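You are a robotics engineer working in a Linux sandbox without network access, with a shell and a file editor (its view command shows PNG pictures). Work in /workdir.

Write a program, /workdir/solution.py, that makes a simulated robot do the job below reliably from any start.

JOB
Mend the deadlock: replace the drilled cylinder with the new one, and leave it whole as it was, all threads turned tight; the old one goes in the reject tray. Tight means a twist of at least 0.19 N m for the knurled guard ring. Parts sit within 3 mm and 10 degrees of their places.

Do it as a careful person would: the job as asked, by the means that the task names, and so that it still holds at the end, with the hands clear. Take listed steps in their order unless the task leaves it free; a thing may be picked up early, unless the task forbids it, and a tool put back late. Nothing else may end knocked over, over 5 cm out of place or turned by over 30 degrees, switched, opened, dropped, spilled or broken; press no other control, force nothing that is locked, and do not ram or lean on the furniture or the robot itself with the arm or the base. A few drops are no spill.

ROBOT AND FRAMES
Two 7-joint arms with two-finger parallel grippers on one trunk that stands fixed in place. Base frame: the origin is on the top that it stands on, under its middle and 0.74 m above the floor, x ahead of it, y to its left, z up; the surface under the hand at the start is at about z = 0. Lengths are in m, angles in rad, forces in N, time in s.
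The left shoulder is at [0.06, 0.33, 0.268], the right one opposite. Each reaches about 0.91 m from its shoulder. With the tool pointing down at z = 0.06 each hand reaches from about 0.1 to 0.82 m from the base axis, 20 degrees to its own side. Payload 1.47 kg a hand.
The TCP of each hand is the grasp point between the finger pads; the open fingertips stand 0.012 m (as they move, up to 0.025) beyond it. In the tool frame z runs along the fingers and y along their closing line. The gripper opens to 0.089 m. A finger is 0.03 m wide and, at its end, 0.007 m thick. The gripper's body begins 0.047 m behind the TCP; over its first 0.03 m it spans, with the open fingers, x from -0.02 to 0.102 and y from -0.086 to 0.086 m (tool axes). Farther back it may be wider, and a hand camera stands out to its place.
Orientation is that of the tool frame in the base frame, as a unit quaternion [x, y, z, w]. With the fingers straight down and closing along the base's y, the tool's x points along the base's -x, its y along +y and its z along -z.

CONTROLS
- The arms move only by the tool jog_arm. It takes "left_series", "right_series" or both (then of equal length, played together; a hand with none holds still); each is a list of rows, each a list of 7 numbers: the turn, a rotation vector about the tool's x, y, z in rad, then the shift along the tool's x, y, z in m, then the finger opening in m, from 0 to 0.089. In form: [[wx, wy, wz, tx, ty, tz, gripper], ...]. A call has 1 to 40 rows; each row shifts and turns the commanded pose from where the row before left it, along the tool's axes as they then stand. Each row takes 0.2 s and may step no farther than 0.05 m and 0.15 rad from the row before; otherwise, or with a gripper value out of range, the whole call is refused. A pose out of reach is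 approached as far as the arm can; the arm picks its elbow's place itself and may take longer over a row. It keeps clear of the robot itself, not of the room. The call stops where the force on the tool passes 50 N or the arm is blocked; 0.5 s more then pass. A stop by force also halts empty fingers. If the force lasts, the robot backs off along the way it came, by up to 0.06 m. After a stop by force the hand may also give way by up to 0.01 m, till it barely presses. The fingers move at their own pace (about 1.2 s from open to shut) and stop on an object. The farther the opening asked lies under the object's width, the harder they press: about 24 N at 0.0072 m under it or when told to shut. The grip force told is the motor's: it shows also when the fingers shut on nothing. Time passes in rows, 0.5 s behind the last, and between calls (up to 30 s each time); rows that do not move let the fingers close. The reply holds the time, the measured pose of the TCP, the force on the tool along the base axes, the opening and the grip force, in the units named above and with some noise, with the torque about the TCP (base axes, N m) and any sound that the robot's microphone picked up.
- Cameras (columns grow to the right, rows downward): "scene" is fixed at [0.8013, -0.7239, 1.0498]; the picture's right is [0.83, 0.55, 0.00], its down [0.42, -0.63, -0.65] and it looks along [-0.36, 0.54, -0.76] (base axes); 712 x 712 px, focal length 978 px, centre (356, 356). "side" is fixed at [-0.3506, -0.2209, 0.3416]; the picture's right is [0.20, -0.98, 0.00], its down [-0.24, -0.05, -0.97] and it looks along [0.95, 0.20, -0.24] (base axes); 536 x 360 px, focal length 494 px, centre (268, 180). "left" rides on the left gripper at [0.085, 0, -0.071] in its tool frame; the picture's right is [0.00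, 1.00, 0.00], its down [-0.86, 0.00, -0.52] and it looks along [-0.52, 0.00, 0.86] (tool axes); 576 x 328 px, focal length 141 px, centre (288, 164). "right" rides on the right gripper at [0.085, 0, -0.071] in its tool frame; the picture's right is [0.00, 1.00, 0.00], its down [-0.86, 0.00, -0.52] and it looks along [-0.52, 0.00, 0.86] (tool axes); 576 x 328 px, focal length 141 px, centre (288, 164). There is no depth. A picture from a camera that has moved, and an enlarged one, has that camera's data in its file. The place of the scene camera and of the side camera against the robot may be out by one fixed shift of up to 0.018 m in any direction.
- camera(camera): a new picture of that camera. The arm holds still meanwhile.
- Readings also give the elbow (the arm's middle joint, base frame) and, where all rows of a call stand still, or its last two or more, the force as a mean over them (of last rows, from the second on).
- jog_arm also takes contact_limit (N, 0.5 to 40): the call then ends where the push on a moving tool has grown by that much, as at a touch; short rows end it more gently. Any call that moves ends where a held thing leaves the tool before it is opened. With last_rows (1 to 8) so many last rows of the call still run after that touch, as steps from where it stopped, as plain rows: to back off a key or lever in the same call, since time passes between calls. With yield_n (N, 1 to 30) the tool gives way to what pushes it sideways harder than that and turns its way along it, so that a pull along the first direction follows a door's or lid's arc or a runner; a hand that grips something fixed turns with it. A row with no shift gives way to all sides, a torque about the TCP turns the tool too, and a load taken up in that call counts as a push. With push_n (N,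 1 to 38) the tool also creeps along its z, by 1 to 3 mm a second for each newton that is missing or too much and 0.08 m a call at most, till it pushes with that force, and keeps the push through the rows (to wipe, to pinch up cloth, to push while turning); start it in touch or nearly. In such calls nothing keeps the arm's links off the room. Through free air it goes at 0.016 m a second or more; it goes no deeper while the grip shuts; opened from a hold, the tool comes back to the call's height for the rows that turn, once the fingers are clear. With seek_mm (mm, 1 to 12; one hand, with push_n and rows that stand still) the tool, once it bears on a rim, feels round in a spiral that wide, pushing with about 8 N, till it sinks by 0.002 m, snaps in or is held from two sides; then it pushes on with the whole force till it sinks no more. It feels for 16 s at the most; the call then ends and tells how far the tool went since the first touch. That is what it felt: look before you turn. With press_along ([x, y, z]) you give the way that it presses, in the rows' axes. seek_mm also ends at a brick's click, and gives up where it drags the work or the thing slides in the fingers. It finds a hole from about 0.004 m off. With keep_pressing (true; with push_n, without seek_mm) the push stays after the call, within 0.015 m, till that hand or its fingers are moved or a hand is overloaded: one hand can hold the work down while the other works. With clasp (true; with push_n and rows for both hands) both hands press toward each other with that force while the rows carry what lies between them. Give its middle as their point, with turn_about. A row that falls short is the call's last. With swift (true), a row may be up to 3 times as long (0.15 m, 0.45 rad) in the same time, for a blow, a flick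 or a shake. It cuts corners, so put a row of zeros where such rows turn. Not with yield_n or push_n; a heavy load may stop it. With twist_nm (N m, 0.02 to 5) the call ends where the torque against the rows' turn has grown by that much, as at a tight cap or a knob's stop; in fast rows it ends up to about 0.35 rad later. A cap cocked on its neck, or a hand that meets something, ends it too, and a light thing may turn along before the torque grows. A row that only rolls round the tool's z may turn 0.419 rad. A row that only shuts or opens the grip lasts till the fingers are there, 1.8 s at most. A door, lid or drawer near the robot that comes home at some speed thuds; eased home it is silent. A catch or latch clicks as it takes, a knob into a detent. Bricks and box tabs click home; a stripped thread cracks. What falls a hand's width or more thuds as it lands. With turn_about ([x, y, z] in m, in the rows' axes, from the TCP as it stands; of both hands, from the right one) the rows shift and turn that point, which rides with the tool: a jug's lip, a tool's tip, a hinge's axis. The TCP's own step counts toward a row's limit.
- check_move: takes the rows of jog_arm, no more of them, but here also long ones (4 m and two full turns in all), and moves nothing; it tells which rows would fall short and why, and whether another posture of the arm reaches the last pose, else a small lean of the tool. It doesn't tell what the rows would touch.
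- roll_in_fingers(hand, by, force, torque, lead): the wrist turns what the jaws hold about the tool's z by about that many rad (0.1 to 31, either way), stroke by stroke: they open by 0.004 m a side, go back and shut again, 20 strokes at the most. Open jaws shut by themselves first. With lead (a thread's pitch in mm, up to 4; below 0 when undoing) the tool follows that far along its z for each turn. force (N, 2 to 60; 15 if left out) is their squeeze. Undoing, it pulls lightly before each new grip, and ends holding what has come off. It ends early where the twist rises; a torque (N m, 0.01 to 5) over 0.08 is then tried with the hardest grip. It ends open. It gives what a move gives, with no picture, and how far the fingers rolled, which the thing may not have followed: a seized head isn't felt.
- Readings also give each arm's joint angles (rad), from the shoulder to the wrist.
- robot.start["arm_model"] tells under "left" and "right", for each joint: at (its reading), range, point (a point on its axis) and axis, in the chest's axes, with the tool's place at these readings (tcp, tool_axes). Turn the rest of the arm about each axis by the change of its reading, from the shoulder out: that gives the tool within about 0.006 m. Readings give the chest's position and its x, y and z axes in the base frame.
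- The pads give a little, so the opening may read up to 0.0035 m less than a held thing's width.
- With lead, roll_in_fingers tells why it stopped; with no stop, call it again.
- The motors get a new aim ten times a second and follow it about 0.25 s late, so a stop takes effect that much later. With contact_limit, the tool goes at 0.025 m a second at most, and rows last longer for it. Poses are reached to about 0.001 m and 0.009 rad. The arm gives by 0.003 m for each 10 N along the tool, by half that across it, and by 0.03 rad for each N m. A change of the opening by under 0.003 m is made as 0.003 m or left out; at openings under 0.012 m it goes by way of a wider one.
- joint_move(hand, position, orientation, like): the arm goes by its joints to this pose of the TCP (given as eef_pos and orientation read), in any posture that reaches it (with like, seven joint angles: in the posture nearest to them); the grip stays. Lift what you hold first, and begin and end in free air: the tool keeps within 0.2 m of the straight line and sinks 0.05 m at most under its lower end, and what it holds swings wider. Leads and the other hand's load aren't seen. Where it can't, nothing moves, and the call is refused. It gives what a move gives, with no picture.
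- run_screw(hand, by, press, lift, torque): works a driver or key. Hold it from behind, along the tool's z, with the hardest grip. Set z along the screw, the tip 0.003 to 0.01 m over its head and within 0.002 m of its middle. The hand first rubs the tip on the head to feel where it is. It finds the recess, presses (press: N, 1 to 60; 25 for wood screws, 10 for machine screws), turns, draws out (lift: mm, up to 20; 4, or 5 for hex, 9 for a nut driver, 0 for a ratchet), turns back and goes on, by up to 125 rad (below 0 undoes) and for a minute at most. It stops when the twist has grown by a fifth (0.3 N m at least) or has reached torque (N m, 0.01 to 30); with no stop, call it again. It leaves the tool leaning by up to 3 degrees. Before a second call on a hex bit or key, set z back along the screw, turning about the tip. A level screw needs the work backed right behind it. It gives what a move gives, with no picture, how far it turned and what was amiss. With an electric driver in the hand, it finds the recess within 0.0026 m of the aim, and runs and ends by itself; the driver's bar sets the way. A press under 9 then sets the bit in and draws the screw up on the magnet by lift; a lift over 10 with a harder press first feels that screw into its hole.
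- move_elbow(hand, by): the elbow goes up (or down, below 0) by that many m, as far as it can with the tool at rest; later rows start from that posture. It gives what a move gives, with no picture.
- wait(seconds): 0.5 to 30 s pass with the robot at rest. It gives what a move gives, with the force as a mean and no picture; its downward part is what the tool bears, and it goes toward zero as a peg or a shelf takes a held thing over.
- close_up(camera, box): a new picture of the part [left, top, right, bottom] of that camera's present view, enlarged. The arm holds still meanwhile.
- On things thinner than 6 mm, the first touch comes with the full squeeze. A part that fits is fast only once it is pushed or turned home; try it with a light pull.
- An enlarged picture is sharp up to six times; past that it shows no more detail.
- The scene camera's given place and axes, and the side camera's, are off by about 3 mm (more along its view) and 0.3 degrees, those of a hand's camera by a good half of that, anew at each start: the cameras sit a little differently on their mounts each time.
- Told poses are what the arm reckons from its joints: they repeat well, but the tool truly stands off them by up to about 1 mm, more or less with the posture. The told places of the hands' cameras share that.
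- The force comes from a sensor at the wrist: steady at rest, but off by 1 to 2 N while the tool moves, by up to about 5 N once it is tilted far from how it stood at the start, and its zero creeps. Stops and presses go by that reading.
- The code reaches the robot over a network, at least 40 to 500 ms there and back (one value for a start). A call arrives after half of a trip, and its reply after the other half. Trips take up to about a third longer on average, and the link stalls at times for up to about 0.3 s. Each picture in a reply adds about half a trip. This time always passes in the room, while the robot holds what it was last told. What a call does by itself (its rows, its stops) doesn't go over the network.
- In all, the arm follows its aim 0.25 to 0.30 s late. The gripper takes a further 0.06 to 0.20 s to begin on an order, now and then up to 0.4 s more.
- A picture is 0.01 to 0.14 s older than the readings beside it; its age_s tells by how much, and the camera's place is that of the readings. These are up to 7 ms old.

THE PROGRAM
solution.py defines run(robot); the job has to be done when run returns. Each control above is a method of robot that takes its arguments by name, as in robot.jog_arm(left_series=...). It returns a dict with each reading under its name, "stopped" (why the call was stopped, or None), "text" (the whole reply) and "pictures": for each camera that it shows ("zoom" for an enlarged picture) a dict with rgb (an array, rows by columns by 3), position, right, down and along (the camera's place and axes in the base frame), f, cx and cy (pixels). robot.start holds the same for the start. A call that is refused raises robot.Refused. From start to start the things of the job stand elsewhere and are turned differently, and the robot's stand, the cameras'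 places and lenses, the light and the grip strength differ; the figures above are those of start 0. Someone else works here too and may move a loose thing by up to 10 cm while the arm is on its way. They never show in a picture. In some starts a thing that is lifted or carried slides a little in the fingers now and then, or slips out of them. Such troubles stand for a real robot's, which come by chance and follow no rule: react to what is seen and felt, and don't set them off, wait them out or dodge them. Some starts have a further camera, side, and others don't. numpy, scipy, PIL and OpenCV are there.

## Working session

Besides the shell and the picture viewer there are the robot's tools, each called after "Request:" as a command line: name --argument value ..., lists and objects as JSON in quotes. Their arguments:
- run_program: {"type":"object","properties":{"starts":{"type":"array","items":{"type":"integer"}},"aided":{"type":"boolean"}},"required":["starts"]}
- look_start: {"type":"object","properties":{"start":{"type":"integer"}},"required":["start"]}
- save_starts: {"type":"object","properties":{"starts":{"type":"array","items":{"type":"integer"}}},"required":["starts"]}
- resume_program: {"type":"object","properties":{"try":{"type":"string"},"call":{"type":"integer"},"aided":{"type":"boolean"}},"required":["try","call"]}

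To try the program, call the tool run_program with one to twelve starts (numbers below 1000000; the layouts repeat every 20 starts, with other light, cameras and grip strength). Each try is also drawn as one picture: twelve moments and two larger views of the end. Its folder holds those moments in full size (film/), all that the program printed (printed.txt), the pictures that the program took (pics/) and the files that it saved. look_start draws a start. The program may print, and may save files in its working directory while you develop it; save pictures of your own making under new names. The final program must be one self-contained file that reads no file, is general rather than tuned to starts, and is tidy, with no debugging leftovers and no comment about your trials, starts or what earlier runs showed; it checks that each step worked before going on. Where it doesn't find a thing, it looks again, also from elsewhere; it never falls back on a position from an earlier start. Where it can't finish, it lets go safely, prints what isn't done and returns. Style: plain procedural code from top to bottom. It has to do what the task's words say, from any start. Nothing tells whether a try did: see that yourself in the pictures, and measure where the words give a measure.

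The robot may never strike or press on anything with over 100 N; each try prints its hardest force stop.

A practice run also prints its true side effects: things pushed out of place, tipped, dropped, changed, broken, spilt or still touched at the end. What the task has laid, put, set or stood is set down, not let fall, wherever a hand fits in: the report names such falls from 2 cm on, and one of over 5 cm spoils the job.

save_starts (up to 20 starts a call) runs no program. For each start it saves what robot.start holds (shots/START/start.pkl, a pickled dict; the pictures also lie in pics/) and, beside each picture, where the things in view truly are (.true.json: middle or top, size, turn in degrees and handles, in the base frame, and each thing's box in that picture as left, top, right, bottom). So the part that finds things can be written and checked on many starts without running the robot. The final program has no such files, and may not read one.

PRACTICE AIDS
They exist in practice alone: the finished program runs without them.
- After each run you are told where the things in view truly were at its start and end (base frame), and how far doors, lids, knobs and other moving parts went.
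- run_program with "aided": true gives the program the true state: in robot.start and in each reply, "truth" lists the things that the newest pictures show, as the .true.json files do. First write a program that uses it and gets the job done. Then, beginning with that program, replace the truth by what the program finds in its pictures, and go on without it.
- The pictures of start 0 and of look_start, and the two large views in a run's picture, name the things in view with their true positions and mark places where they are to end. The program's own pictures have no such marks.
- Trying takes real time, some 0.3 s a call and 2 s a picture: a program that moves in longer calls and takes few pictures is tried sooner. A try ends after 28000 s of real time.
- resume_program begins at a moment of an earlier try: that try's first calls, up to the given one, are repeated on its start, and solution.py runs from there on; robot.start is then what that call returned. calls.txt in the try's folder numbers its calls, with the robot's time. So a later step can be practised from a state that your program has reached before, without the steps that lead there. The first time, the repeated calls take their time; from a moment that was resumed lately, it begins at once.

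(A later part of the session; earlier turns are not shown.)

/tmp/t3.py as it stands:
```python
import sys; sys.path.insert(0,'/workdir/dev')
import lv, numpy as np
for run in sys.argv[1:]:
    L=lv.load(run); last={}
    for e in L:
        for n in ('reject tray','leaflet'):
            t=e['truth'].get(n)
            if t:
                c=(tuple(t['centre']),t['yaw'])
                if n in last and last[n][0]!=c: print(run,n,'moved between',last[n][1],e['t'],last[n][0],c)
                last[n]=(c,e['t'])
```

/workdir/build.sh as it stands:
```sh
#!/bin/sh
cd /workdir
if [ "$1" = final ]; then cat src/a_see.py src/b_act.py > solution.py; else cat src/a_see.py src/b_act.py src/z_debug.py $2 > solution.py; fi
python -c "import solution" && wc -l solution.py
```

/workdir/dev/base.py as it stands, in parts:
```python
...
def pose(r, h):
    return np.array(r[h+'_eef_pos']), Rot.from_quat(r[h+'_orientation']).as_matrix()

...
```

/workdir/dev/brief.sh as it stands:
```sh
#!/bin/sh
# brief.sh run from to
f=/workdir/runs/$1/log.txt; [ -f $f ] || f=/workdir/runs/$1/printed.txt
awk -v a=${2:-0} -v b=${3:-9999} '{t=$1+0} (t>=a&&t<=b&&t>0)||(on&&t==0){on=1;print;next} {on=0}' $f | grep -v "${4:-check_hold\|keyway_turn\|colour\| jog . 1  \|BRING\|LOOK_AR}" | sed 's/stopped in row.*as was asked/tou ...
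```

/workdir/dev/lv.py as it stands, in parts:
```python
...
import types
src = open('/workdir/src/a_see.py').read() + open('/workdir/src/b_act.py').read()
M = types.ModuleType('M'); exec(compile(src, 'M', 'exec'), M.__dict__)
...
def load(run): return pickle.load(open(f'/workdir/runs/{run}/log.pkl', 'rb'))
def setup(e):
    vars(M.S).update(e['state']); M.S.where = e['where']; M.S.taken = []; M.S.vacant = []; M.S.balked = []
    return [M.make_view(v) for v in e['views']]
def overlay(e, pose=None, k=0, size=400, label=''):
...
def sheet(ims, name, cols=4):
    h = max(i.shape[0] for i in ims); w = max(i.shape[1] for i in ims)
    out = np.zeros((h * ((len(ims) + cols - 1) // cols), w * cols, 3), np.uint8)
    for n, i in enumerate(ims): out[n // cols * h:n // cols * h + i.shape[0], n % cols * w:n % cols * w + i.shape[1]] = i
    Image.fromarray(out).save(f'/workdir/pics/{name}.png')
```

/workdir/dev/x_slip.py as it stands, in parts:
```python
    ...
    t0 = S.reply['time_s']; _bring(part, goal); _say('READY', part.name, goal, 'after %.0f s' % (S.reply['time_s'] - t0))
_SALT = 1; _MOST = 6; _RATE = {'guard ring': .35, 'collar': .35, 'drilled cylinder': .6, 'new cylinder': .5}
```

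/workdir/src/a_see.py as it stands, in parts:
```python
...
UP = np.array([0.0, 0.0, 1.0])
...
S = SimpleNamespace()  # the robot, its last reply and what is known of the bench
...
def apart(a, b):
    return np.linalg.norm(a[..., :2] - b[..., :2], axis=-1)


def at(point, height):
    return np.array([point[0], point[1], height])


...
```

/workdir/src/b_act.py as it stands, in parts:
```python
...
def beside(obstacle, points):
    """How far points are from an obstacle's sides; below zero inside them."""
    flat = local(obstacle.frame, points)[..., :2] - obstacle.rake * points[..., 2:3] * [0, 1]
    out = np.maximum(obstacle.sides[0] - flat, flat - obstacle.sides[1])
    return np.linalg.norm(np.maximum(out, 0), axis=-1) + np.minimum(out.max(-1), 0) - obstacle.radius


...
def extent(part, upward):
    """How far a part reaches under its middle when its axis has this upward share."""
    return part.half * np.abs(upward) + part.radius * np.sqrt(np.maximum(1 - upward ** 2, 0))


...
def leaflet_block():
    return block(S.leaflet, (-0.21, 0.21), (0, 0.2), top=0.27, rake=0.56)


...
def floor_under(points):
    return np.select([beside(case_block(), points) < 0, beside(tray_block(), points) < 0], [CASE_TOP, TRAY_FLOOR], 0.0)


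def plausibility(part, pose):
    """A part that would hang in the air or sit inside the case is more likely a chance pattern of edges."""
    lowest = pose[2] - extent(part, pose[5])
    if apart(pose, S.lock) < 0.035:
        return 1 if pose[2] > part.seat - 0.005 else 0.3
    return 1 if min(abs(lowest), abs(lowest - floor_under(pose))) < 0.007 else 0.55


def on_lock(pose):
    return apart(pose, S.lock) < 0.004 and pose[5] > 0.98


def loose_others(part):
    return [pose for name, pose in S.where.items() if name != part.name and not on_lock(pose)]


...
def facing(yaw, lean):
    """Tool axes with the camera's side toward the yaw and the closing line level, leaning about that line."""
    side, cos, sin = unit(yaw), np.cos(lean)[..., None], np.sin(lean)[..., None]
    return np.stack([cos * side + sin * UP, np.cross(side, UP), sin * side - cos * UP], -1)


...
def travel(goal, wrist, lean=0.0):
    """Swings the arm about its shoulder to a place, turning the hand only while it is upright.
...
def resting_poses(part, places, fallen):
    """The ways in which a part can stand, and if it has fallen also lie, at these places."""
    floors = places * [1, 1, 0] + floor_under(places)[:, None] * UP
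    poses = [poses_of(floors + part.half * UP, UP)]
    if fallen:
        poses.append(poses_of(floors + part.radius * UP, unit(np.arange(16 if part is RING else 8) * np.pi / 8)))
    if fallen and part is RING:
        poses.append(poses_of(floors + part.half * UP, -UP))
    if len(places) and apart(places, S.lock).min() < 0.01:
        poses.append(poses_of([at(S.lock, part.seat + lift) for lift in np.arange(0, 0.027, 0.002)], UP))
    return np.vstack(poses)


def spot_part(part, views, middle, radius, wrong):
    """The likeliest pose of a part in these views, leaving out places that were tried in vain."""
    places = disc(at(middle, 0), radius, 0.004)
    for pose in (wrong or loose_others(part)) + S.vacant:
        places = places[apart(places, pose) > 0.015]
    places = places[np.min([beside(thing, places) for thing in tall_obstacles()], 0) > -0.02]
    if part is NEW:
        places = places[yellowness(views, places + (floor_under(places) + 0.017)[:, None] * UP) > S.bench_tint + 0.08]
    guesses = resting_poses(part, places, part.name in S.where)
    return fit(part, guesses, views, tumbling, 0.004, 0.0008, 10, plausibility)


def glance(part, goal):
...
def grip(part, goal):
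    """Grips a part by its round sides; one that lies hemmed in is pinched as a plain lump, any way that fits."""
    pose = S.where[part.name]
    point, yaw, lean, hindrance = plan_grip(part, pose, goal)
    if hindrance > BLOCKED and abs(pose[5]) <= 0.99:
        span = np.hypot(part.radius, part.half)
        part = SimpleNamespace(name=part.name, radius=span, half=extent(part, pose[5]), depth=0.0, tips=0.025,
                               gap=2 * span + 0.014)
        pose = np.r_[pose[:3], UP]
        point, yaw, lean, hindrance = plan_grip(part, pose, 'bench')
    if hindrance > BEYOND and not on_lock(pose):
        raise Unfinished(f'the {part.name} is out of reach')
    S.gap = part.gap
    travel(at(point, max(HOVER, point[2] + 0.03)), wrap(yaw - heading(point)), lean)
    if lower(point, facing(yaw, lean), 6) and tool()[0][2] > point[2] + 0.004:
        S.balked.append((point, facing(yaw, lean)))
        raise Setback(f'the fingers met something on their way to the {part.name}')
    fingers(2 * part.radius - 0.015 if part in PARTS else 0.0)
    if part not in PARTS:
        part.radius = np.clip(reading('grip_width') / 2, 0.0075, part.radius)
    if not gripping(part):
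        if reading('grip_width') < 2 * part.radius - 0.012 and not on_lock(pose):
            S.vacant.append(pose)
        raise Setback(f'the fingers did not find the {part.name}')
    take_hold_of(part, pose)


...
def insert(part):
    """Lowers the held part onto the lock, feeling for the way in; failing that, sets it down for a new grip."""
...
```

```bash
cd /workdir; cat > /tmp/t8.py <<'E'
import sys; sys.path.insert(0,'/workdir/dev')
import lv, numpy as np
np.set_printoptions(precision=3,suppress=True)
M=lv.M; S=M.S
for run,goal in (('015_start38',[.375,.449,.025]),('015_start33',[.375,.3245,.025])):
    L=lv.load(run); e=[x for x in L if x['who']=='glance' and x['name']=='guard ring'][0]
    vars(S).update(e['state']); S.where=e['where']; S.taken=[];S.vacant=[];S.balked=[]; S.turn={}
    S.held=M.RING; S.hold=np.r_[0,0,.0105,0,0,-1]; S.gap=.041
    S.reply={'left_elbow':[0,0,.5]}
    M.posture=lambda:(M.at(S.lock,.1125),2.4,0.)
    M.follow=lambda st: print(np.array([p for p,a in st]).T)
    M.travel(np.array(goal),2.2,0.)
    M.travel(np.array([*S.lock[:2],.1]),2.4,0.)
E
python /tmp/t8.py
```

```text
[[0.265 0.28  0.294 0.307 0.32  0.332 0.342 0.352 0.36  0.366 0.372 0.375]
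 [0.258 0.268 0.28  0.293 0.308 0.325 0.342 0.361 0.382 0.403 0.426 0.449]
 [0.112 0.112 0.112 0.097 0.095 0.115 0.155 0.143 0.141 0.091 0.081 0.071]]
[[0.25 ]
 [0.25 ]
 [0.112]]
[[0.265 0.28  0.295 0.308 0.321 0.333 0.344 0.353 0.362 0.369 0.375]
 [0.16  0.171 0.184 0.198 0.213 0.229 0.246 0.264 0.284 0.304 0.325]
 [0.112 0.112 0.11  0.094 0.095 0.125 0.155 0.141 0.141 0.081 0.071]]
[[0.25 ]
 [0.149]
 [0.112]]
```

```bash
cd /workdir; sed -i 's/_SALT = 1/_SALT = 2/' dev/x_slip.py; ./build.sh dev dev/x_slip.py
```

```text
1265 solution.py
```

Request:
run_program --starts '[22,23,26,28,29,31,33,34,35,37,38,39]' --aided true

```text
start 22: the program ran to its end; ended at 392 s after 212 calls; force stops 0; side effects: none; picture: runs/016_start22/film.png
truly, at the start (base frame, m): new cylinder middle [0.36, -0.333, 0.02], turned -19.0 degrees; knurled guard ring middle [0.283, -0.212, 0.059], turned -45.0 degrees; drilled cylinder middle [0.282, -0.213, 0.05], turned -45.0 degrees; door scrap top [0.138, -0.074, 0.004], turned -45.0 degrees; leaflet middle [0.453, -0.082, 0.133], turned -48.0 degrees; reject tray middle [0.138, -0.074, 0.015], turned -45.0 degrees
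truly, at the end (base frame, m): new cylinder middle [0.281, -0.213, 0.05], turned -45.0 degrees; knurled guard ring middle [0.283, -0.212, 0.059], turned -42.0 degrees; drilled cylinder middle [0.161, -0.051, 0.02], turned 47.0 degrees; door scrap top [0.12, -0.061, 0.004], turned -43.0 degrees; leaflet middle [0.453, -0.082, 0.133], turned -48.0 degrees; reject tray middle [0.12, -0.061, 0.015], turned -43.0 degrees
the deadlock is mended

start 23: the program ran to its end; ended at 375 s after 186 calls; force stops 0; side effects: none; picture: runs/016_start23/film.png
truly, at the start (base frame, m): new cylinder middle [0.433, -0.316, 0.02], turned -38.0 degrees; knurled guard ring middle [0.283, -0.212, 0.059], turned -45.0 degrees; drilled cylinder middle [0.282, -0.213, 0.05], turned -45.0 degrees; door scrap top [0.138, -0.074, 0.004], turned -45.0 degrees; leaflet middle [0.491, -0.012, 0.133], turned -35.0 degrees; reject tray middle [0.138, -0.074, 0.015], turned -45.0 degrees
truly, at the end (base frame, m): new cylinder middle [0.282, -0.213, 0.05], turned -44.0 degrees; knurled guard ring middle [0.283, -0.212, 0.059], turned -36.0 degrees; drilled cylinder middle [0.141, -0.084, 0.024], turned -1.0 degrees; door scrap top [0.138, -0.074, 0.004], turned -45.0 degrees; leaflet middle [0.491, -0.012, 0.133], turned -35.0 degrees; reject tray middle [0.138, -0.074, 0.015], turned -45.0 degrees
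the deadlock is mended

start 26: the program ran to its end; ended at 453 s after 221 calls; force stops 0; side effects: none; picture: runs/016_start26/film.png
truly, at the start (base frame, m): new cylinder middle [0.51, -0.386, 0.02], turned -8.0 degrees; knurled guard ring middle [0.354, -0.283, 0.059], turned -45.0 degrees; drilled cylinder middle [0.353, -0.284, 0.05], turned -45.0 degrees; door scrap top [0.209, -0.145, 0.004], turned -45.0 degrees; leaflet middle [0.504, -0.025, 0.133], turned -46.0 degrees; reject tray middle [0.209, -0.145, 0.015], turned -45.0 degrees
truly, at the end (base frame, m): new cylinder middle [0.353, -0.284, 0.05], turned -47.0 degrees; knurled guard ring middle [0.354, -0.283, 0.059], turned -44.0 degrees; drilled cylinder middle [0.209, -0.182, 0.018], turned -72.0 degrees; door scrap top [0.207, -0.146, 0.004], turned -46.0 degrees; leaflet middle [0.504, -0.025, 0.133], turned -46.0 degrees; reject tray middle [0.207, -0.146, 0.015], turned -46.0 degrees
the deadlock is mended

start 28: the program ran to its end; ended at 828 s after 405 calls; force stops 0; side effects: none; picture: runs/016_start28/film.png
truly, at the start (base frame, m): new cylinder middle [0.432, -0.526, 0.02], turned -61.0 degrees; knurled guard ring middle [0.354, -0.283, 0.059], turned -45.0 degrees; drilled cylinder middle [0.353, -0.284, 0.05], turned -45.0 degrees; door scrap top [0.209, -0.145, 0.004], turned -45.0 degrees; leaflet middle [0.568, -0.174, 0.133], turned -62.0 degrees; reject tray middle [0.209, -0.145, 0.015], turned -45.0 degrees
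truly, at the end (base frame, m): new cylinder middle [0.352, -0.284, 0.05], turned -46.0 degrees; knurled guard ring middle [0.354, -0.283, 0.059], turned -12.0 degrees; drilled cylinder middle [0.21, -0.147, 0.024], turned -4.0 degrees; door scrap top [0.209, -0.144, 0.004], turned -45.0 degrees; leaflet middle [0.568, -0.174, 0.133], turned -62.0 degrees; reject tray middle [0.209, -0.144, 0.015], turned -45.0 degrees
the deadlock is mended

start 29: the program ran to its end; ended at 590 s after 272 calls; force stops 0; side effects: none; picture: runs/016_start29/film.png
truly, at the start (base frame, m): new cylinder middle [0.566, -0.344, 0.02], turned 28.0 degrees; knurled guard ring middle [0.354, -0.283, 0.059], turned -45.0 degrees; drilled cylinder middle [0.353, -0.284, 0.05], turned -45.0 degrees; door scrap top [0.209, -0.145, 0.004], turned -45.0 degrees; leaflet middle [0.641, -0.139, 0.133], turned -50.0 degrees; reject tray middle [0.209, -0.145, 0.015], turned -45.0 degrees
truly, at the end (base frame, m): new cylinder middle [0.353, -0.284, 0.05], turned -46.0 degrees; knurled guard ring middle [0.354, -0.283, 0.059], turned 133.0 degrees; drilled cylinder middle [0.204, -0.137, 0.018], turned -89.0 degrees; door scrap top [0.203, -0.138, 0.004], turned -44.0 degrees; reject tray middle [0.203, -0.138, 0.015], turned -44.0 degrees; leaflet middle [0.641, -0.139, 0.133], turned -50.0 degrees
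the deadlock is mended

start 31: the program ran to its end; ended at 518 s after 259 calls; force stops 0; side effects: none; picture: runs/016_start31/film.png
truly, at the start (base frame, m): new cylinder middle [0.162, -0.041, 0.02], turned 106.0 degrees; knurled guard ring middle [0.25, 0.15, 0.059], turned -90.0 degrees; drilled cylinder middle [0.249, 0.15, 0.05], turned -90.0 degrees; door scrap top [0.245, 0.35, 0.004], turned -90.0 degrees; leaflet middle [0.476, 0.24, 0.133], turned -92.0 degrees; reject tray middle [0.245, 0.35, 0.015], turned -90.0 degrees
truly, at the end (base frame, m): new cylinder middle [0.248, 0.15, 0.05], turned -92.0 degrees; hardened steel collar middle [0.25, 0.15, 0.061], turned -87.0 degrees; knurled guard ring middle [0.25, 0.15, 0.059], turned 100.0 degrees; drilled cylinder middle [0.256, 0.347, 0.024], turned -135.0 degrees; door scrap top [0.246, 0.35, 0.004], turned -90.0 degrees; leaflet middle [0.476, 0.24, 0.133], turned -92.0 degrees; reject tray middle [0.246, 0.35, 0.015], turned -90.0 degrees
the deadlock is mended

start 33: the program ran to its end; ended at 1007 s after 379 calls; force stops 0; side effects: none; picture: runs/016_start33/film.png
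truly, at the start (base frame, m): new cylinder middle [0.181, -0.037, 0.02], turned -95.0 degrees; knurled guard ring middle [0.25, 0.15, 0.059], turned -90.0 degrees; drilled cylinder middle [0.249, 0.15, 0.05], turned -90.0 degrees; door scrap top [0.245, 0.35, 0.004], turned -90.0 degrees; leaflet middle [0.478, 0.072, 0.133], turned -76.0 degrees; reject tray middle [0.245, 0.35, 0.015], turned -90.0 degrees; door chain box middle [0.705, 0.71, 0.035], turned -97.0 degrees
truly, at the end (base frame, m): new cylinder middle [0.248, 0.15, 0.05], turned -90.0 degrees; hardened steel collar middle [0.271, 0.01, 0.037], turned -107.0 degrees; knurled guard ring middle [0.265, 0.0, 0.015], turned 152.0 degrees; drilled cylinder middle [0.255, 0.35, 0.018], turned -45.0 degrees; door scrap top [0.245, 0.35, 0.004], turned -90.0 degrees; leaflet middle [0.525, 0.074, 0.133], turned -84.0 degrees; reject tray middle [0.245, 0.35, 0.015], turned -90.0 degrees
the collar could not be brought to the lock; not done: put the collar back, screw the guard ring tight

start 34: the program ran to its end; ended at 597 s after 290 calls; force stops 0; side effects: none; picture: runs/016_start34/film.png
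truly, at the start (base frame, m): new cylinder middle [0.225, -0.046, 0.02], turned -5.0 degrees; knurled guard ring middle [0.2, 0.15, 0.059], turned -90.0 degrees; drilled cylinder middle [0.198, 0.15, 0.05], turned -90.0 degrees; door scrap top [0.195, 0.35, 0.004], turned -90.0 degrees; door viewer box middle [0.655, -0.4, 0.04], turned -83.0 degrees; leaflet middle [0.506, 0.253, 0.133], turned -72.0 degrees; reject tray middle [0.195, 0.35, 0.015], turned -90.0 degrees; door chain box middle [0.655, 0.71, 0.035], turned -97.0 degrees
truly, at the end (base frame, m): new cylinder middle [0.198, 0.15, 0.05], turned -93.0 degrees; knurled guard ring middle [0.2, 0.15, 0.059], turned 26.0 degrees; drilled cylinder middle [0.203, 0.345, 0.018], turned -49.0 degrees; door scrap top [0.197, 0.35, 0.004], turned -90.0 degrees; door viewer box middle [0.655, -0.4, 0.04], turned -83.0 degrees; reject tray middle [0.197, 0.35, 0.015], turned -90.0 degrees; leaflet middle [0.506, 0.253, 0.133], turned -72.0 degrees
the deadlock is mended

start 35: the program ran to its end; ended at 383 s after 206 calls; force stops 0; side effects: none; picture: runs/016_start35/film.png
truly, at the start (base frame, m): new cylinder middle [0.192, 0.018, 0.02], turned 52.0 degrees; knurled guard ring middle [0.25, 0.15, 0.059], turned -90.0 degrees; drilled cylinder middle [0.248, 0.15, 0.05], turned -90.0 degrees; door scrap top [0.245, 0.35, 0.004], turned -90.0 degrees; leaflet middle [0.55, 0.099, 0.133], turned -103.0 degrees; reject tray middle [0.245, 0.35, 0.015], turned -90.0 degrees; door chain box middle [0.705, 0.71, 0.035], turned -97.0 degrees
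truly, at the end (base frame, m): new cylinder middle [0.249, 0.15, 0.05], turned -89.0 degrees; hardened steel collar middle [0.251, 0.15, 0.061], turned -88.0 degrees; knurled guard ring middle [0.25, 0.15, 0.059], turned -94.0 degrees; drilled cylinder middle [0.248, 0.323, 0.024], turned -109.0 degrees; door scrap top [0.249, 0.349, 0.004], turned -88.0 degrees; reject tray middle [0.249, 0.349, 0.015], turned -88.0 degrees; leaflet middle [0.55, 0.099, 0.133], turned -103.0 degrees
the deadlock is mended

start 37: the program ran to its end; ended at 390 s after 192 calls; force stops 0; side effects: none; picture: runs/016_start37/film.png
truly, at the start (base frame, m): new cylinder middle [0.194, -0.009, 0.02], turned 96.0 degrees; knurled guard ring middle [0.25, 0.15, 0.059], turned -90.0 degrees; drilled cylinder middle [0.249, 0.15, 0.05], turned -90.0 degrees; door scrap top [0.245, 0.35, 0.004], turned -90.0 degrees; reject tray middle [0.245, 0.35, 0.015], turned -90.0 degrees; leaflet middle [0.548, 0.266, 0.133], turned -108.0 degrees
truly, at the end (base frame, m): new cylinder middle [0.249, 0.15, 0.05], turned -92.0 degrees; hardened steel collar middle [0.25, 0.15, 0.061], turned -93.0 degrees; knurled guard ring middle [0.25, 0.15, 0.059], turned -84.0 degrees; drilled cylinder middle [0.223, 0.348, 0.024], turned -7.0 degrees; door scrap top [0.234, 0.38, 0.004], turned -84.0 degrees; reject tray middle [0.234, 0.38, 0.015], turned -84.0 degrees; leaflet middle [0.548, 0.266, 0.133], turned -108.0 degrees
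the deadlock is mended

start 38: the program ran to its end; ended at 744 s after 376 calls; force stops 0; side effects: none; picture: runs/016_start38/film.png
truly, at the start (base frame, m): new cylinder middle [0.243, 0.04, 0.02], turned 85.0 degrees; knurled guard ring middle [0.25, 0.25, 0.059], turned -90.0 degrees; drilled cylinder middle [0.248, 0.25, 0.05], turned -90.0 degrees; door scrap top [0.245, 0.45, 0.004], turned -90.0 degrees; leaflet middle [0.492, 0.183, 0.133], turned -73.0 degrees; reject tray middle [0.245, 0.45, 0.015], turned -90.0 degrees
truly, at the end (base frame, m): new cylinder middle [0.249, 0.25, 0.05], turned -92.0 degrees; knurled guard ring middle [0.25, 0.25, 0.059], turned -88.0 degrees; drilled cylinder middle [0.249, 0.488, 0.018], turned -13.0 degrees; door scrap top [0.245, 0.477, 0.004], turned -77.0 degrees; leaflet middle [0.492, 0.183, 0.133], turned -73.0 degrees; reject tray middle [0.245, 0.477, 0.015], turned -77.0 degrees
the deadlock is mended

start 39: the program ran to its end; ended at 473 s after 236 calls; force stops 0; side effects: none; picture: runs/016_start39/film.png
truly, at the start (base frame, m): new cylinder middle [0.123, 0.144, 0.02], turned 39.0 degrees; knurled guard ring middle [0.25, 0.15, 0.059], turned -90.0 degrees; drilled cylinder middle [0.248, 0.15, 0.05], turned -90.0 degrees; door scrap top [0.245, 0.35, 0.004], turned -90.0 degrees; leaflet middle [0.531, 0.284, 0.133], turned -86.0 degrees; reject tray middle [0.245, 0.35, 0.015], turned -90.0 degrees; door chain box middle [0.705, 0.71, 0.035], turned -97.0 degrees
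truly, at the end (base frame, m): new cylinder middle [0.249, 0.149, 0.05], turned -90.0 degrees; hardened steel collar middle [0.25, 0.149, 0.061], turned -76.0 degrees; knurled guard ring middle [0.25, 0.15, 0.059], turned -96.0 degrees; drilled cylinder middle [0.275, 0.344, 0.019], turned 32.0 degrees; door scrap top [0.246, 0.347, 0.004], turned -91.0 degrees; reject tray middle [0.246, 0.347, 0.015], turned -91.0 degrees; leaflet middle [0.531, 0.284, 0.133], turned -86.0 degrees
the deadlock is mended
```

```bash
cd /workdir; python /tmp/t3.py 016_start33 016_start37 016_start38 016_start22; grep -c DROP runs/016*/log.txt; dev/brief.sh 016_start33 0 9999 | grep -v "jog . . {'contact_limit': 8}" | cut -c1-170 | head -170
```

```text
016_start33 leaflet moved between 183.3 200.2 ((0.478, 0.072, 0.133), -76.0) ((0.478, 0.071, 0.133), -76.0)
016_start33 leaflet moved between 229.4 252.2 ((0.478, 0.071, 0.133), -76.0) ((0.482, 0.072, 0.133), -77.0)
016_start33 leaflet moved between 470.1 497.1 ((0.482, 0.072, 0.133), -77.0) ((0.484, 0.072, 0.133), -78.0)
016_start33 leaflet moved between 497.1 526.1 ((0.484, 0.072, 0.133), -78.0) ((0.486, 0.072, 0.133), -78.0)
016_start33 leaflet moved between 526.1 547.3 ((0.486, 0.072, 0.133), -78.0) ((0.488, 0.072, 0.133), -78.0)
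016_start33 leaflet moved between 547.3 574.0 ((0.488, 0.072, 0.133), -78.0) ((0.489, 0.072, 0.133), -79.0)
016_start33 leaflet moved between 574.0 603.0 ((0.489, 0.072, 0.133), -79.0) ((0.49, 0.072, 0.133), -79.0)
016_start33 leaflet moved between 603.0 632.8 ((0.49, 0.072, 0.133), -79.0) ((0.491, 0.072, 0.133), -79.0)
016_start33 leaflet moved between 632.8 663.8 ((0.491, 0.072, 0.133), -79.0) ((0.492, 0.073, 0.133), -79.0)
016_start33 leaflet moved between 663.8 694.6 ((0.492, 0.073, 0.133), -79.0) ((0.494, 0.073, 0.133), -79.0)
016_start33 leaflet moved between 694.6 716.7 ((0.494, 0.073, 0.133), -79.0) ((0.498, 0.074, 0.133), -80.0)
016_start33 leaflet moved between 716.7 743.8 ((0.498, 0.074, 0.133), -80.0) ((0.505, 0.074, 0.133), -81.0)
016_start33 leaflet moved between 743.8 775.0 ((0.505, 0.074, 0.133), -81.0) ((0.506, 0.074, 0.133), -81.0)
016_start33 leaflet moved between 775.0 806.5 ((0.506, 0.074, 0.133), -81.0) ((0.508, 0.074, 0.133), -81.0)
016_start33 leaflet moved between 806.5 838.2 ((0.508, 0.074, 0.133), -81.0) ((0.51, 0.074, 0.133), -81.0)
016_start33 leaflet moved between 838.2 861.9 ((0.51, 0.074, 0.133), -81.0) ((0.512, 0.075, 0.133), -82.0)
016_start33 leaflet moved between 861.9 894.2 ((0.512, 0.075, 0.133), -82.0) ((0.515, 0.075, 0.133), -82.0)
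016_start33 leaflet moved between 894.2 921.9 ((0.515, 0.075, 0.133), -82.0) ((0.517, 0.074, 0.133), -83.0)
016_start33 leaflet moved between 921.9 955.0 ((0.517, 0.074, 0.133), -83.0) ((0.519, 0.074, 0.133), -83.0)
016_start33 leaflet moved between 955.0 986.1 ((0.519, 0.074, 0.133), -83.0) ((0.523, 0.074, 0.133), -84.0)
016_start37 reject tray moved between 132.9 147.7 ((0.245, 0.35, 0.015), -90.0) ((0.242, 0.383, 0.015), -82.0)
016_start37 reject tray moved between 178.0 209.7 ((0.242, 0.383, 0.015), -82.0) ((0.234, 0.38, 0.015), -84.0)
016_start38 reject tray moved between 147.0 161.9 ((0.245, 0.45, 0.015), -90.0) ((0.246, 0.476, 0.015), -76.0)
016_start38 reject tray moved between 189.1 213.5 ((0.246, 0.476, 0.015), -76.0) ((0.245, 0.477, 0.015), -77.0)
016_start22 reject tray moved between 137.0 152.2 ((0.138, -0.074, 0.015), -45.0) ((0.124, -0.063, 0.015), -43.0)
016_start22 reject tray moved between 175.2 193.4 ((0.124, -0.063, 0.015), -43.0) ((0.12, -0.061, 0.015), -43.0)
runs/016_start22/log.txt:3
runs/016_start23/log.txt:1
runs/016_start26/log.txt:1
runs/016_start28/log.txt:6
runs/016_start29/log.txt:3
runs/016_start31/log.txt:3
runs/016_start33/log.txt:3
runs/016_start34/log.txt:5
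runs/016_start35/log.txt:4
runs/016_start37/log.txt:2
runs/016_start38/log.txt:6
runs/016_start39/log.txt:4
 17.2 fit find_lock lock s=0.67 [249.7 149.2 0. ] dir -89.5 tilt 90.0 
 17.2 fit find_leaflet leaflet s=0.48 [387. 48.5 0. ] dir -75.5 tilt 90.0 ERR [ -91. -23.5 -133. ] yaw -76.0 tilt 0
 17.2 fit spot_tray reject tray s=0.56 [246. 348.5 0. ] dir 90.3 tilt 90.0 ERR [ 1. -1.5 -15. ] yaw -90.0 tilt 0
 17.2 fit spot_part new cylinder s=0.63 [182.9 -35.8 27.1] dir 45.0 tilt 2.1 ERR [0.4 1.4 7.1] yaw -95.0 tilt 0
 27.1 fit calibrate guard ring s=0.73 [250.1 149.2 61.7] dir 0.0 tilt 0.0 ERR [ 0.1 -0.8 2.7] yaw -90.0 tilt 0
 31.6 fit calibrate guard ring s=0.70 [250.3 150. 61.8] dir 0.0 tilt 0.0 ERR [0.3 0. 2.8] yaw -90.0 tilt 0
 36.3 fit calibrate guard ring s=0.70 [249.5 149.9 62.2] dir 0.0 tilt 0.0 ERR [-0.5 -0.1 3.2] yaw -90.0 tilt 0
 36.3 calibrate [250. 149.7 0. ] -89.55 cam [-0. 0.5 2.9] tint 0.15
 36.3 plan_grip [182.9 -35.8 57.1] wrist 2.10 lean 0.00 cost 0
 40.0 fit glance new cylinder s=0.70 [181.1 -38. 18.8] dir 0.0 tilt 0.0 ERR [-1.4 -0.9 -1.2] yaw -95.0 tilt 0
 40.0 plan_grip [250. 149.7 77.1] wrist 2.10 lean 0.00 cost 0
 42.8 fit glance guard ring s=0.69 [249.5 149.5 59.4] dir 0.0 tilt 0.0 ERR [-0.5 -0.5 0.4] yaw -90.0 tilt 0
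 42.8 PICK guard ring bench
 119.3 jog l 2 {'contact_limit': 20} [250.1 150.1 112.8] F [-0.5, -0.1, -2.0] Tz -0.01 w 0.0547 27.4 q [0.211, 0.812, 2.244] 
 119.3 SET_DOWN guard ring bench
 119.3 plan_release [250. -75.3 25.2] wrist 1.60 lean 0.00
 122.3 DROP guard ring [203.7 5.1 14.7]
the guard ring was let slip; trying again
 125.3 plan_grip [256.7 -53.9 25.2] wrist 1.70 lean 0.00 cost 0
 130.2 fit glance guard ring s=0.07 [277.1 -51.6 15.9] dir 0.0 tilt 0.0 ERR [ 12.1 -51.6 0.9] yaw 152.0 tilt 0
 142.7 fit spot_part guard ring s=0.66 [265.3 -0.8 16.2] dir 90.0 tilt 1.5 ERR [ 0.3 -0.8 1.2] yaw 152.0 tilt 0
 142.7 plan_grip [265.3 -0.8 26.7] wrist -1.10 lean 0.00 cost 0
 156.1 fit glance guard ring s=0.68 [265.7 0.2 15.1] dir 0.0 tilt 0.0 ERR [0.7 0.2 0.1] yaw 152.0 tilt 0
 156.1 READY guard ring bench after 116 s
 156.1 plan_grip [250. 149.7 79.1] wrist -1.10 lean 0.00 cost 2
 158.9 fit glance collar s=0.69 [250.4 150. 60.2] dir 0.0 tilt 0.0 ERR [ 0.4 0. -0.8] yaw -90.0 tilt 0
 158.9 PICK collar bench
 158.9 plan_grip [250.4 150. 79.1] wrist -1.10 lean 0.00 cost 2
 163.6 jog l 8 {'contact_limit': 6} [250.4 150.1 78.8] F [-0.6, -0.5, 0.5] Tz 0.01 w 0.0541 0.0 q [0.11, 0.644, -1.182] 
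 167.4 jog l 2 {'contact_limit': 20} [250.3 150.6 112.3] F [-0.4, -0.3, -0.1] Tz 0.0 w 0.0384 28.2 q [0.105, 0.799, -1.182] 
 167.4 SET_DOWN collar bench
 167.4 plan_release [ 250. -100.3 26.3] wrist -1.20 lean 0.00
 175.3 jog l 11 {'contact_limit': 3} [251.3 -99. 25.8] F [-0.2, -0.8, 0.8] Tz 0.0 w 0.0384 28.3 q [-0.213, 0.553, -1.052] touch
 178.5 plan_grip [251.1 -98.6 26.1] wrist -1.20 lean 0.00 cost 0
 180.2 fit glance collar s=0.63 [251.3 -99.4 8. ] dir 0.0 tilt 0.0 ERR [ 0.3 -0.4 -0. ] yaw -119.0 tilt 0
 180.2 READY collar bench after 24 s
 180.2 plan_grip [250. 149.7 80.4] wrist -1.20 lean 0.00 cost 2
 183.3 fit glance drilled cylinder s=0.52 [249.8 149.3 51.8] dir 0.0 tilt 0.0 ERR [ 0.3 -0.7 1.8] yaw -90.0 tilt 0
 183.3 PICK drilled cylinder tray
 183.3 plan_grip [249.8 149.3 81.8] wrist -1.20 lean 0.00 cost 2
 187.8 jog l 7 {'contact_limit': 6} [250.3 149.4 81.8] F [-0.2, -1.1, 0.6] Tz 0.01 w 0.048 0.0 q [0.131, 0.66, -1.297] 
 191.8 jog l 2 {'contact_limit': 20} [250.1 149.4 119. ] F [-0.6, -0.7, -1.7] Tz 0.01 w 0.0291 28.3 q [0.124, 0.833, -1.297] 
 191.8 SET_DOWN drilled cylinder tray
 191.8 plan_release [257.2 348.1 54.5] wrist -0.40 lean -0.05
 194.4 DROP drilled cylinder [-88. 27. 20.]
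the drilled cylinder was let slip; trying again
 197.0 plan_grip [281.3 259.3 44.8] wrist -1.49 lean 0.60 cost 3
 200.2 fit glance drilled cylinder s=0.40 [254.8 239.3 27.6] dir 0.0 tilt 0.0 ERR [-101.2 -37.7 12.6] yaw 119.0 tilt 90
 214.8 fit spot_part drilled cylinder s=0.53 [354.1 277.4 17.7] dir 28.9 tilt 91.8 ERR [-1.9 0.4 2.7] yaw 119.0 tilt 90
 229.4 fit study drilled cylinder s=0.46 [354.8 278.8 17.7] dir 28.1 tilt 87.0 ERR [-1.2 1.8 2.7] yaw 119.0 tilt 90
 229.4 fit spot_tray reject tray s=0.65 [246.4 349.2 0. ] dir 90.3 tilt 90.0 ERR [ 1.4 -0.8 -15. ] yaw -90.0 tilt 0
 229.4 PICK drilled cylinder tray
 229.4 plan_grip [344.9 273.5 31.1] wrist 0.69 lean 0.70 cost 53
 229.4 plan_grip [354.3 279.8 28.9] wrist 2.20 lean -0.10 cost 1
 245.1 jog l 26 {'contact_limit': 6} [353.5 280.1 29. ] F [-0.6, -0.5, 0.2] Tz 0.03 w 0.0637 0.1 q [0.899, 0.469, 1.499] 
 248.9 SET_DOWN drilled cylinder tray
 248.9 plan_release [247.5 358.1 35.8] wrist 2.21 lean 0.15
 252.2 fit spot_tray reject tray s=0.68 [245. 349.2 0. ] dir 89.9 tilt 90.0 ERR [ -0. -0.8 -15. ] yaw -90.0 tilt 0
 255.8 jog l 10 {'contact_limit': 3} [247.9 358.5 33.6] F [-0.7, -0.7, 1.2] Tz -0.01 w 0.04 27.5 q [0.251, 0.604, 2.183] touch
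 259.1 plan_grip [248.8 361.8 49.4] wrist 0.69 lean -0.10 cost 0
 262.8 fit glance drilled cylinder s=0.28 [258. 357.7 30.2] dir 0.0 tilt 0.0 ERR [ 3. 7.7 12.2] yaw -45.0 tilt 90
 277.3 fit spot_part drilled cylinder s=0.67 [255.2 350.3 20.8] dir 44.5 tilt 86.8 ERR [0.2 0.3 2.8] yaw -45.0 tilt 90
 290.8 fit study drilled cylinder s=0.63 [254.9 350.5 19.7] dir 43.6 tilt 89.1 ERR [-0.1 0.5 1.7] yaw -45.0 tilt 90
 290.8 fit spot_tray reject tray s=0.71 [245.7 349.2 0. ] dir 89.9 tilt 90.0 ERR [ 0.7 -0.8 -15. ] yaw -90.0 tilt 0
 290.8 READY drilled cylinder tray after 111 s
 290.8 plan_grip [181.6 -37.5 50. ] wrist 2.10 lean 0.00 cost 0
 299.0 fit glance new cylinder s=0.69 [181.3 -37.5 19.6] dir 0.0 tilt 0.0 ERR [-1.2 -0.4 -0.4] yaw -95.0 tilt 0
 299.0 PICK new cylinder lock
 299.0 plan_grip [181.5 -37.4 50. ] wrist 2.10 lean 0.00 cost 0
 305.1 jog l 14 {'contact_limit': 6} [181.6 -37.8 49.6] F [-0.5, 0.0, 0.4] Tz 0.01 w 0.0477 0.0 q [-0.171, 0.517, 2.224] 
 308.1 INSERT new cylinder
 315.6 jog l 7 {'contact_limit': 5} [250.2 148.7 79.5] F [-0.5, -0.4, -1.6] Tz 0.01 w 0.0288 28.1 q [0.351, 0.675, 1.438] touch
 318.5 plan_grip [250.3 149.4 80.4] wrist 1.70 lean 0.00 cost 2
 320.0 fit glance new cylinder s=0.76 [250.6 149.9 51.4] dir 0.0 tilt 0.0 ERR [ 0.1 -0.1 1.4] yaw -90.0 tilt 0
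 320.0 READY new cylinder lock after 29 s
 320.0 plan_grip [251.4 -99.2 26.1] wrist 1.70 lean 0.00 cost 0
 323.7 fit glance collar s=0.75 [249.9 -99.3 7.9] dir 0.0 tilt 0.0 ERR [-1.1 -0.3 -0.1] yaw -119.0 tilt 0
 323.7 PICK collar lock
 323.7 plan_grip [249.7 -99.4 26.1] wrist 1.70 lean 0.00 cost 0
 330.7 jog l 18 {'contact_limit': 6} [250.4 -99.7 26.5] F [-0.6, -0.5, 0.3] Tz 0.0 w 0.0544 0.0 q [-0.428, 0.592, 2.007] 
 334.0 INSERT collar
 336.4 DROP collar [77.3 18.1 51.5]
the collar was let slip; trying again
 339.2 plan_grip [268.7 72.6 70.1] wrist 0.90 lean 0.00 cost 2
 341.7 fit glance collar s=0.11 [241.3 74.3 45.5] dir 0.0 tilt 0.0 ERR [-29.7 64.3 8.5] yaw -107.0 tilt 0
 355.6 fit spot_part collar s=0.25 [323.8 99.6 28.3] dir 3.8 tilt 88.6 ERR [52.8 89.6 -8.7] yaw -107.0 tilt 0
 379.1 fit spot_part collar s=0.53 [249.9 145.8 60.8] dir 1.8 tilt 16.2 ERR [-21.1 135.8 23.8] yaw -107.0 tilt 0
 379.1 plan_grip [245.7 145.7 81.6] wrist 0.81 lean 0.20 cost 2
 395.0 fit glance collar s=0.35 [261.3 149.4 71.2] dir 0.0 tilt 0.0 ERR [ -9.7 139.4 34.2] yaw -107.0 tilt 0
 409.1 fit study collar s=0.29 [252.6 149.1 57.5] dir -31.3 tilt 18.1 ERR [-18.4 139.1 20.5] yaw -107.0 tilt 0
 409.1 fit spot_part collar s=0.53 [210.9 85.5 58.9] dir 0.0 tilt 82.7 ERR [-60.1 75.5 21.9] yaw -107.0 tilt 0
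 430.0 fit study collar s=0.18 [209.4 94.2 57.8] dir 3.5 tilt 86.2 ERR [-61.6 84.2 20.8] yaw -107.0 tilt 0
 445.8 fit spot_part collar s=0.58 [358.1 200. 19.2] dir 14.5 tilt 79.1 ERR [ 87.1 190. -17.8] yaw -107.0 tilt 0
 470.1 fit study collar s=0.37 [361.6 193.7 19.6] dir 12.7 tilt 84.8 ERR [ 90.6 183.7 -17.4] yaw -107.0 tilt 0
 470.1 PICK collar lock
 470.1 plan_grip [350.9 191.3 30.4] wrist 0.67 lean 0.50 cost 53
 470.1 plan_grip [350.2 191.7 31.6] wrist 0.62 lean 0.50 cost 53
 481.3 jog l 17 {'contact_limit': 6} [350.2 190.7 49.5] F [-1.3, -0.6, 0.0] Tz 0.04 w 0.057 0.0 q [-1.494, 0.145, 2.089] touch
the fingers met something on their way to the collar; trying again
 497.1 fit study collar s=0.38 [363.8 194.1 21. ] dir 12.7 tilt 82.4 ERR [ 92.8 184.1 -16. ] yaw -107.0 tilt 0
 497.1 PICK collar lock
 497.1 plan_grip [357.7 192.8 33. ] wrist 0.65 lean 0.10 cost 72
 497.1 plan_grip [354.2 189.2 31.6] wrist 0.93 lean 0.50 cost 59
 510.7 jog l 19 {'contact_limit': 6} [353.1 189.1 57.4] F [-1.4, -0.8, -0.9] Tz 0.01 w 0.057 0.2 q [-1.122, 0.428, 2.093] touch
the fingers met something on their way to the collar; trying again
 526.1 fit study collar s=0.38 [369.7 181.8 18.3] dir 12.2 tilt 81.9 ERR [ 98.7 171.8 -18.7] yaw -107.0 tilt 0
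 526.1 PICK collar lock
 526.1 plan_grip [358.2 179.3 29.7] wrist 0.68 lean 0.80 cost 70
 526.1 plan_grip [364.1 179.5 28.9] wrist -2.29 lean -0.10 cost 63
 533.8 jog l 18 {'contact_limit': 6} [364.7 179.5 63.4] F [-0.6, 0.0, 0.2] Tz 0.01 w 0.057 0.1 q [-0.621, 0.531, -1.791] touch
the fingers met something on their way to the collar; trying again
 547.3 fit study collar s=0.40 [373.6 170.9 20.3] dir 11.6 tilt 80.6 ERR [102.6 160.9 -16.7] yaw -107.0 tilt 0
 547.3 PICK collar lock
 547.3 plan_grip [360.5 168.2 30.2] wrist 0.70 lean 0.70 cost 61
 547.3 plan_grip [362.5 169.4 31.6] wrist 0.62 lean 0.50 cost 59
 558.2 jog l 19 {'contact_limit': 6} [361.3 169.3 49.7] F [-1.7, -0.3, -0.4] Tz 0.02 w 0.057 0.2 q [-1.543, 0.248, 2.093] touch
the fingers met something on their way to the collar; trying again
 574.0 fit study collar s=0.40 [375.7 171.6 20.1] dir 11.6 tilt 80.2 ERR [104.7 161.6 -16.9] yaw -107.0 tilt 0
 574.0 PICK collar lock
 574.0 plan_grip [361.1 168.6 29.7] wrist 0.69 lean 0.80 cost 69
 574.0 plan_grip [364. 166.1 31.6] wrist 0.93 lean 0.60 cost 62
 587.2 jog l 19 {'contact_limit': 6} [364.9 165.1 56.5] F [-1.7, -0.7, 0.0] Tz -0.03 w 0.057 0.4 q [-1.312, 0.532, 2.304] touch
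the fingers met something on their way to the collar; trying again
 603.0 fit study collar s=0.41 [376.5 170.6 20.7] dir 11.6 tilt 79.8 ERR [105.5 160.6 -16.3] yaw -107.0 tilt 0
 603.0 PICK collar lock
 603.0 plan_grip [362.5 167.7 29.7] wrist 0.69 lean 0.80 cost 110
 603.0 plan_grip [361.2 170.1 30.7] wrist 0.52 lean 0.80 cost 69
 616.4 jog l 20 {'contact_limit': 6} [362.3 169.8 49. ] F [-1.3, -0.6, -0.1] Tz 0.08 w 0.057 0.0 q [-2.121, 0.539, 2.724] touch
the fingers met something on their way to the collar; trying again
 632.8 fit study collar s=0.40 [376.5 174.7 21.2] dir 11.4 tilt 79.4 ERR [105.5 164.7 -15.8] yaw -107.0 tilt 0
 632.8 PICK collar lock
 632.8 plan_grip [373.9 174.2 32.9] wrist 0.66 lean -0.20 cost 127
 632.8 plan_grip [366.5 165.6 31.3] wrist 1.24 lean 0.70 cost 72
 648.7 jog l 23 {'contact_limit': 6} [365.8 166. 64.8] F [-2.5, -0.9, 0.1] Tz -0.07 w 0.057 0.0 q [-1.079, 0.824, 2.471] touch
the fingers met something on their way to the collar; trying again
 663.8 fit study collar s=0.42 [379.4 170.6 19.8] dir 11.4 tilt 79.4 ERR [108.4 160.6 -17.2] yaw -107.0 tilt 0
 663.8 PICK collar lock
 663.8 plan_grip [373.3 169.4 31.8] wrist 0.67 lean 0.10 cost 131
 663.8 plan_grip [363.5 163.2 29.8] wrist 0.94 lean 0.90 cost 74
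 678.4 jog l 20 {'contact_limit': 6} [364.5 161.8 41.1] F [-1.2, -1.8, 0.9] Tz 0.14 w 0.0563 0.0 q [-1.538, 0.88, 2.758] touch
the fingers met something on their way to the collar; trying again
 694.6 fit study collar s=0.39 [381.9 171.5 19.1] dir 11.1 tilt 78.3 ERR [110.9 161.5 -17.9] yaw -107.0 tilt 0
 694.6 PICK collar lock
 694.6 plan_grip [375.8 170.3 31. ] wrist 0.66 lean 0.10 cost 139
 694.6 plan_grip [375.2 166. 30.8] wrist -1.98 lean -0.30 cost 81
 703.5 jog l 25 {'contact_limit': 6} [374.6 165.7 67. ] F [-2.6, 0.1, 0.5] Tz -0.02 w 0.0563 0.0 q [-0.888, 0.644, -1.155] touch
the fingers met something on their way to the collar; trying again
 716.7 fit study collar s=0.37 [386.1 175.5 20.2] dir 10.1 tilt 77.5 ERR [115.1 165.5 -16.8] yaw -107.0 tilt 0
 716.7 PICK collar lock
 716.7 plan_grip [389.9 176.1 32.1] wrist 0.61 lean 0.10 cost 146
 716.7 plan_grip [378.4 161.7 30.7] wrist 1.54 lean 0.80 cost 105
 728.6 jog l 29 {'contact_limit': 6} [377.9 160.1 64.3] F [-2.6, -1.2, 0.7] Tz -0.09 w 0.0563 0.0 q [-0.867, 1.058, 2.595] touch
the fingers met something on their way to the collar; trying again
 743.8 fit study collar s=0.38 [393.4 178.4 20.2] dir 9.8 tilt 74.7 ERR [122.4 168.4 -16.8] yaw -107.0 tilt 0
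 743.8 PICK collar lock
 743.8 plan_grip [386.5 177.2 30.4] wrist 0.61 lean 0.60 cost 110
 743.8 plan_grip [387.4 176.7 31.6] wrist 0.71 lean 0.50 cost 115
 759.3 jog l 27 {'contact_limit': 6} [387.1 177.5 56.8] F [-1.2, -1.0, -0.8] Tz 0.06 w 0.0563 0.2 q [-1.405, 0.351, 2.049] touch
the fingers met something on their way to the collar; trying again
 775.0 fit study collar s=0.39 [394.7 181.3 19.9] dir 9.1 tilt 75.3 ERR [123.7 171.3 -17.1] yaw -107.0 tilt 0
 775.0 PICK collar lock
 775.0 plan_grip [389.6 180.5 29.7] wrist 0.58 lean 0.80 cost 123
 775.0 plan_grip [388.8 179.6 30.7] wrist 0.71 lean 0.80 cost 121
 790.1 jog l 30 {'contact_limit': 6} [388.8 178.9 56.6] F [-1.3, -1.1, -0.3] Tz 0.08 w 0.0563 0.0 q [-1.784, 0.644, 2.601] touch
the fingers met something on their way to the collar; trying again
 806.5 fit study collar s=0.40 [395.8 183.4 22.9] dir 8.5 tilt 74.0 ERR [124.8 173.4 -14.1] yaw -107.0 tilt 0
 806.5 PICK collar lock
 806.5 plan_grip [389.7 182.5 34.9] wrist 0.57 lean 0.10 cost 146
 806.5 plan_grip [389.1 179. 30.7] wrist 1.02 lean 0.80 cost 126
 822.0 jog l 31 {'contact_limit': 6} [388.8 179.5 61.8] F [-1.3, -1.3, -0.4] Tz 0.03 w 0.0563 0.0 q [-1.356, 0.798, 2.546] touch
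```

```bash
cd /workdir; cp src/b_act.py /tmp/b_act_v5.py; cp src/a_see.py /tmp/a_see_v5.py; python - <<'E'
def rep(a,b,n=1):
    global s
    assert s.count(a)==n,(a,s.count(a)); s=s.replace(a,b)
p='src/b_act.py'; s=open(p).read()
rep('''    """A part that would hang in the air or sit inside the case is more likely a chance pattern of edges."""
    lowest = pose[2] - extent(part, pose[5])
    if apart(pose, S.lock) < 0.035:
        return 1 if pose[2] > part.seat - 0.005 else 0.3
    return 1 if min(abs(lowest), abs(lowest - floor_under(pose))) < 0.007 else 0.55
''','''    """A part that would hang in the air, or sit in the case or the leaflet, is likelier a chance pattern of edges."""
    if apart(pose, S.lock) < 0.035:
        return 1 if pose[2] > part.seat - 0.005 else 0.3
    if beside(leaflet_block(), pose[:3]) < 0.007:
        return 0.3
    lowest = pose[2] - extent(part, pose[5])
    propped = any(apart(pose, other) < 0.04 for other in loose_others(part))
    return 1 if propped or min(abs(lowest), abs(lowest - floor_under(pose))) < 0.007 else 0.55
''')
rep('''    """The ways in which a part can stand, and if it has fallen also lie, at these places."""
    floors = places * [1, 1, 0] + floor_under(places)[:, None] * UP
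''','''    """The ways in which a part can stand at these places; if it has fallen, it may also lie, or rest on another."""
    floors = places * [1, 1, 0] + floor_under(places)[:, None] * UP
    for other in loose_others(part) if fallen else []:
        floors = np.vstack([floors, places[apart(places, other) < 0.025] * [1, 1, 0] + 2 * other[2] * UP])
''')
rep('''    for pose in (wrong or loose_others(part)) + S.vacant:
''','''    for pose in wrong + S.vacant:
''')
rep('''    guesses = resting_poses(part, places, part.name in S.where)
''','''    guesses = resting_poses(part, places, part.name in S.where)
    for other in [] if wrong else loose_others(part):
        guesses = guesses[np.linalg.norm(guesses[:, :3] - other[:3], axis=1) > 0.018]
''')
rep('''        S.balked.append((point, facing(yaw, lean)))
''','''        S.balked.append((point, facing(yaw, lean)))
        if sum(apart(place, pose) < 0.035 for place, _ in S.balked) > 3 and not on_lock(pose):
            S.vacant.append(pose)
''')
open(p,'w').write(s)
E
cat > /tmp/t9.py <<'E'
import sys; sys.path.insert(0,'/workdir/dev')
import lv, numpy as np
np.set_printoptions(precision=1,suppress=True)
M=lv.M; S=M.S
L=lv.load('016_start33'); ims=[]
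for e in L:
    if e['who']=='spot_part' and e['name']=='collar':
        v=lv.setup(e); mid,rad={356:([.2687,.0726,0],.14),379:([.2687,.0726,0],.24),409:([.2687,.0726,0],.24),446:(S.lock,.36)}.get(round(e['t']),(None,None))
        if mid is None: continue
        p,s=M.spot_part(M.COLLAR,v,np.array(mid),rad,[]); print(e['t'],p*1000,'%.2f'%s)
        if e['t']<360: ims+=[lv.overlay(e,p,k,360) for k in range(3)]
    if e['who']=='study' and round(e['t'])==470:
        v=lv.setup(e); print('leaflet one', M.plausibility(M.COLLAR,e['pose'])); ims+=[lv.overlay(e,None,k,360) for k in range(3)]
lv.sheet(ims,'a',3)
E
python /tmp/t9.py
```

```text
355.6 [270.7   9.7  38.9 -27.5   4.4 999.6] 0.59
379.1 [ 271.8    9.3   38.6 -243.5   38.5  969.1] 0.54
409.1 [ 271.8    9.3   38.6 -243.5   38.5  969.1] 0.54
445.8 [248.5 147.6  63.7 156.2  57.6 986. ] 0.62
leaflet one 0.3
```

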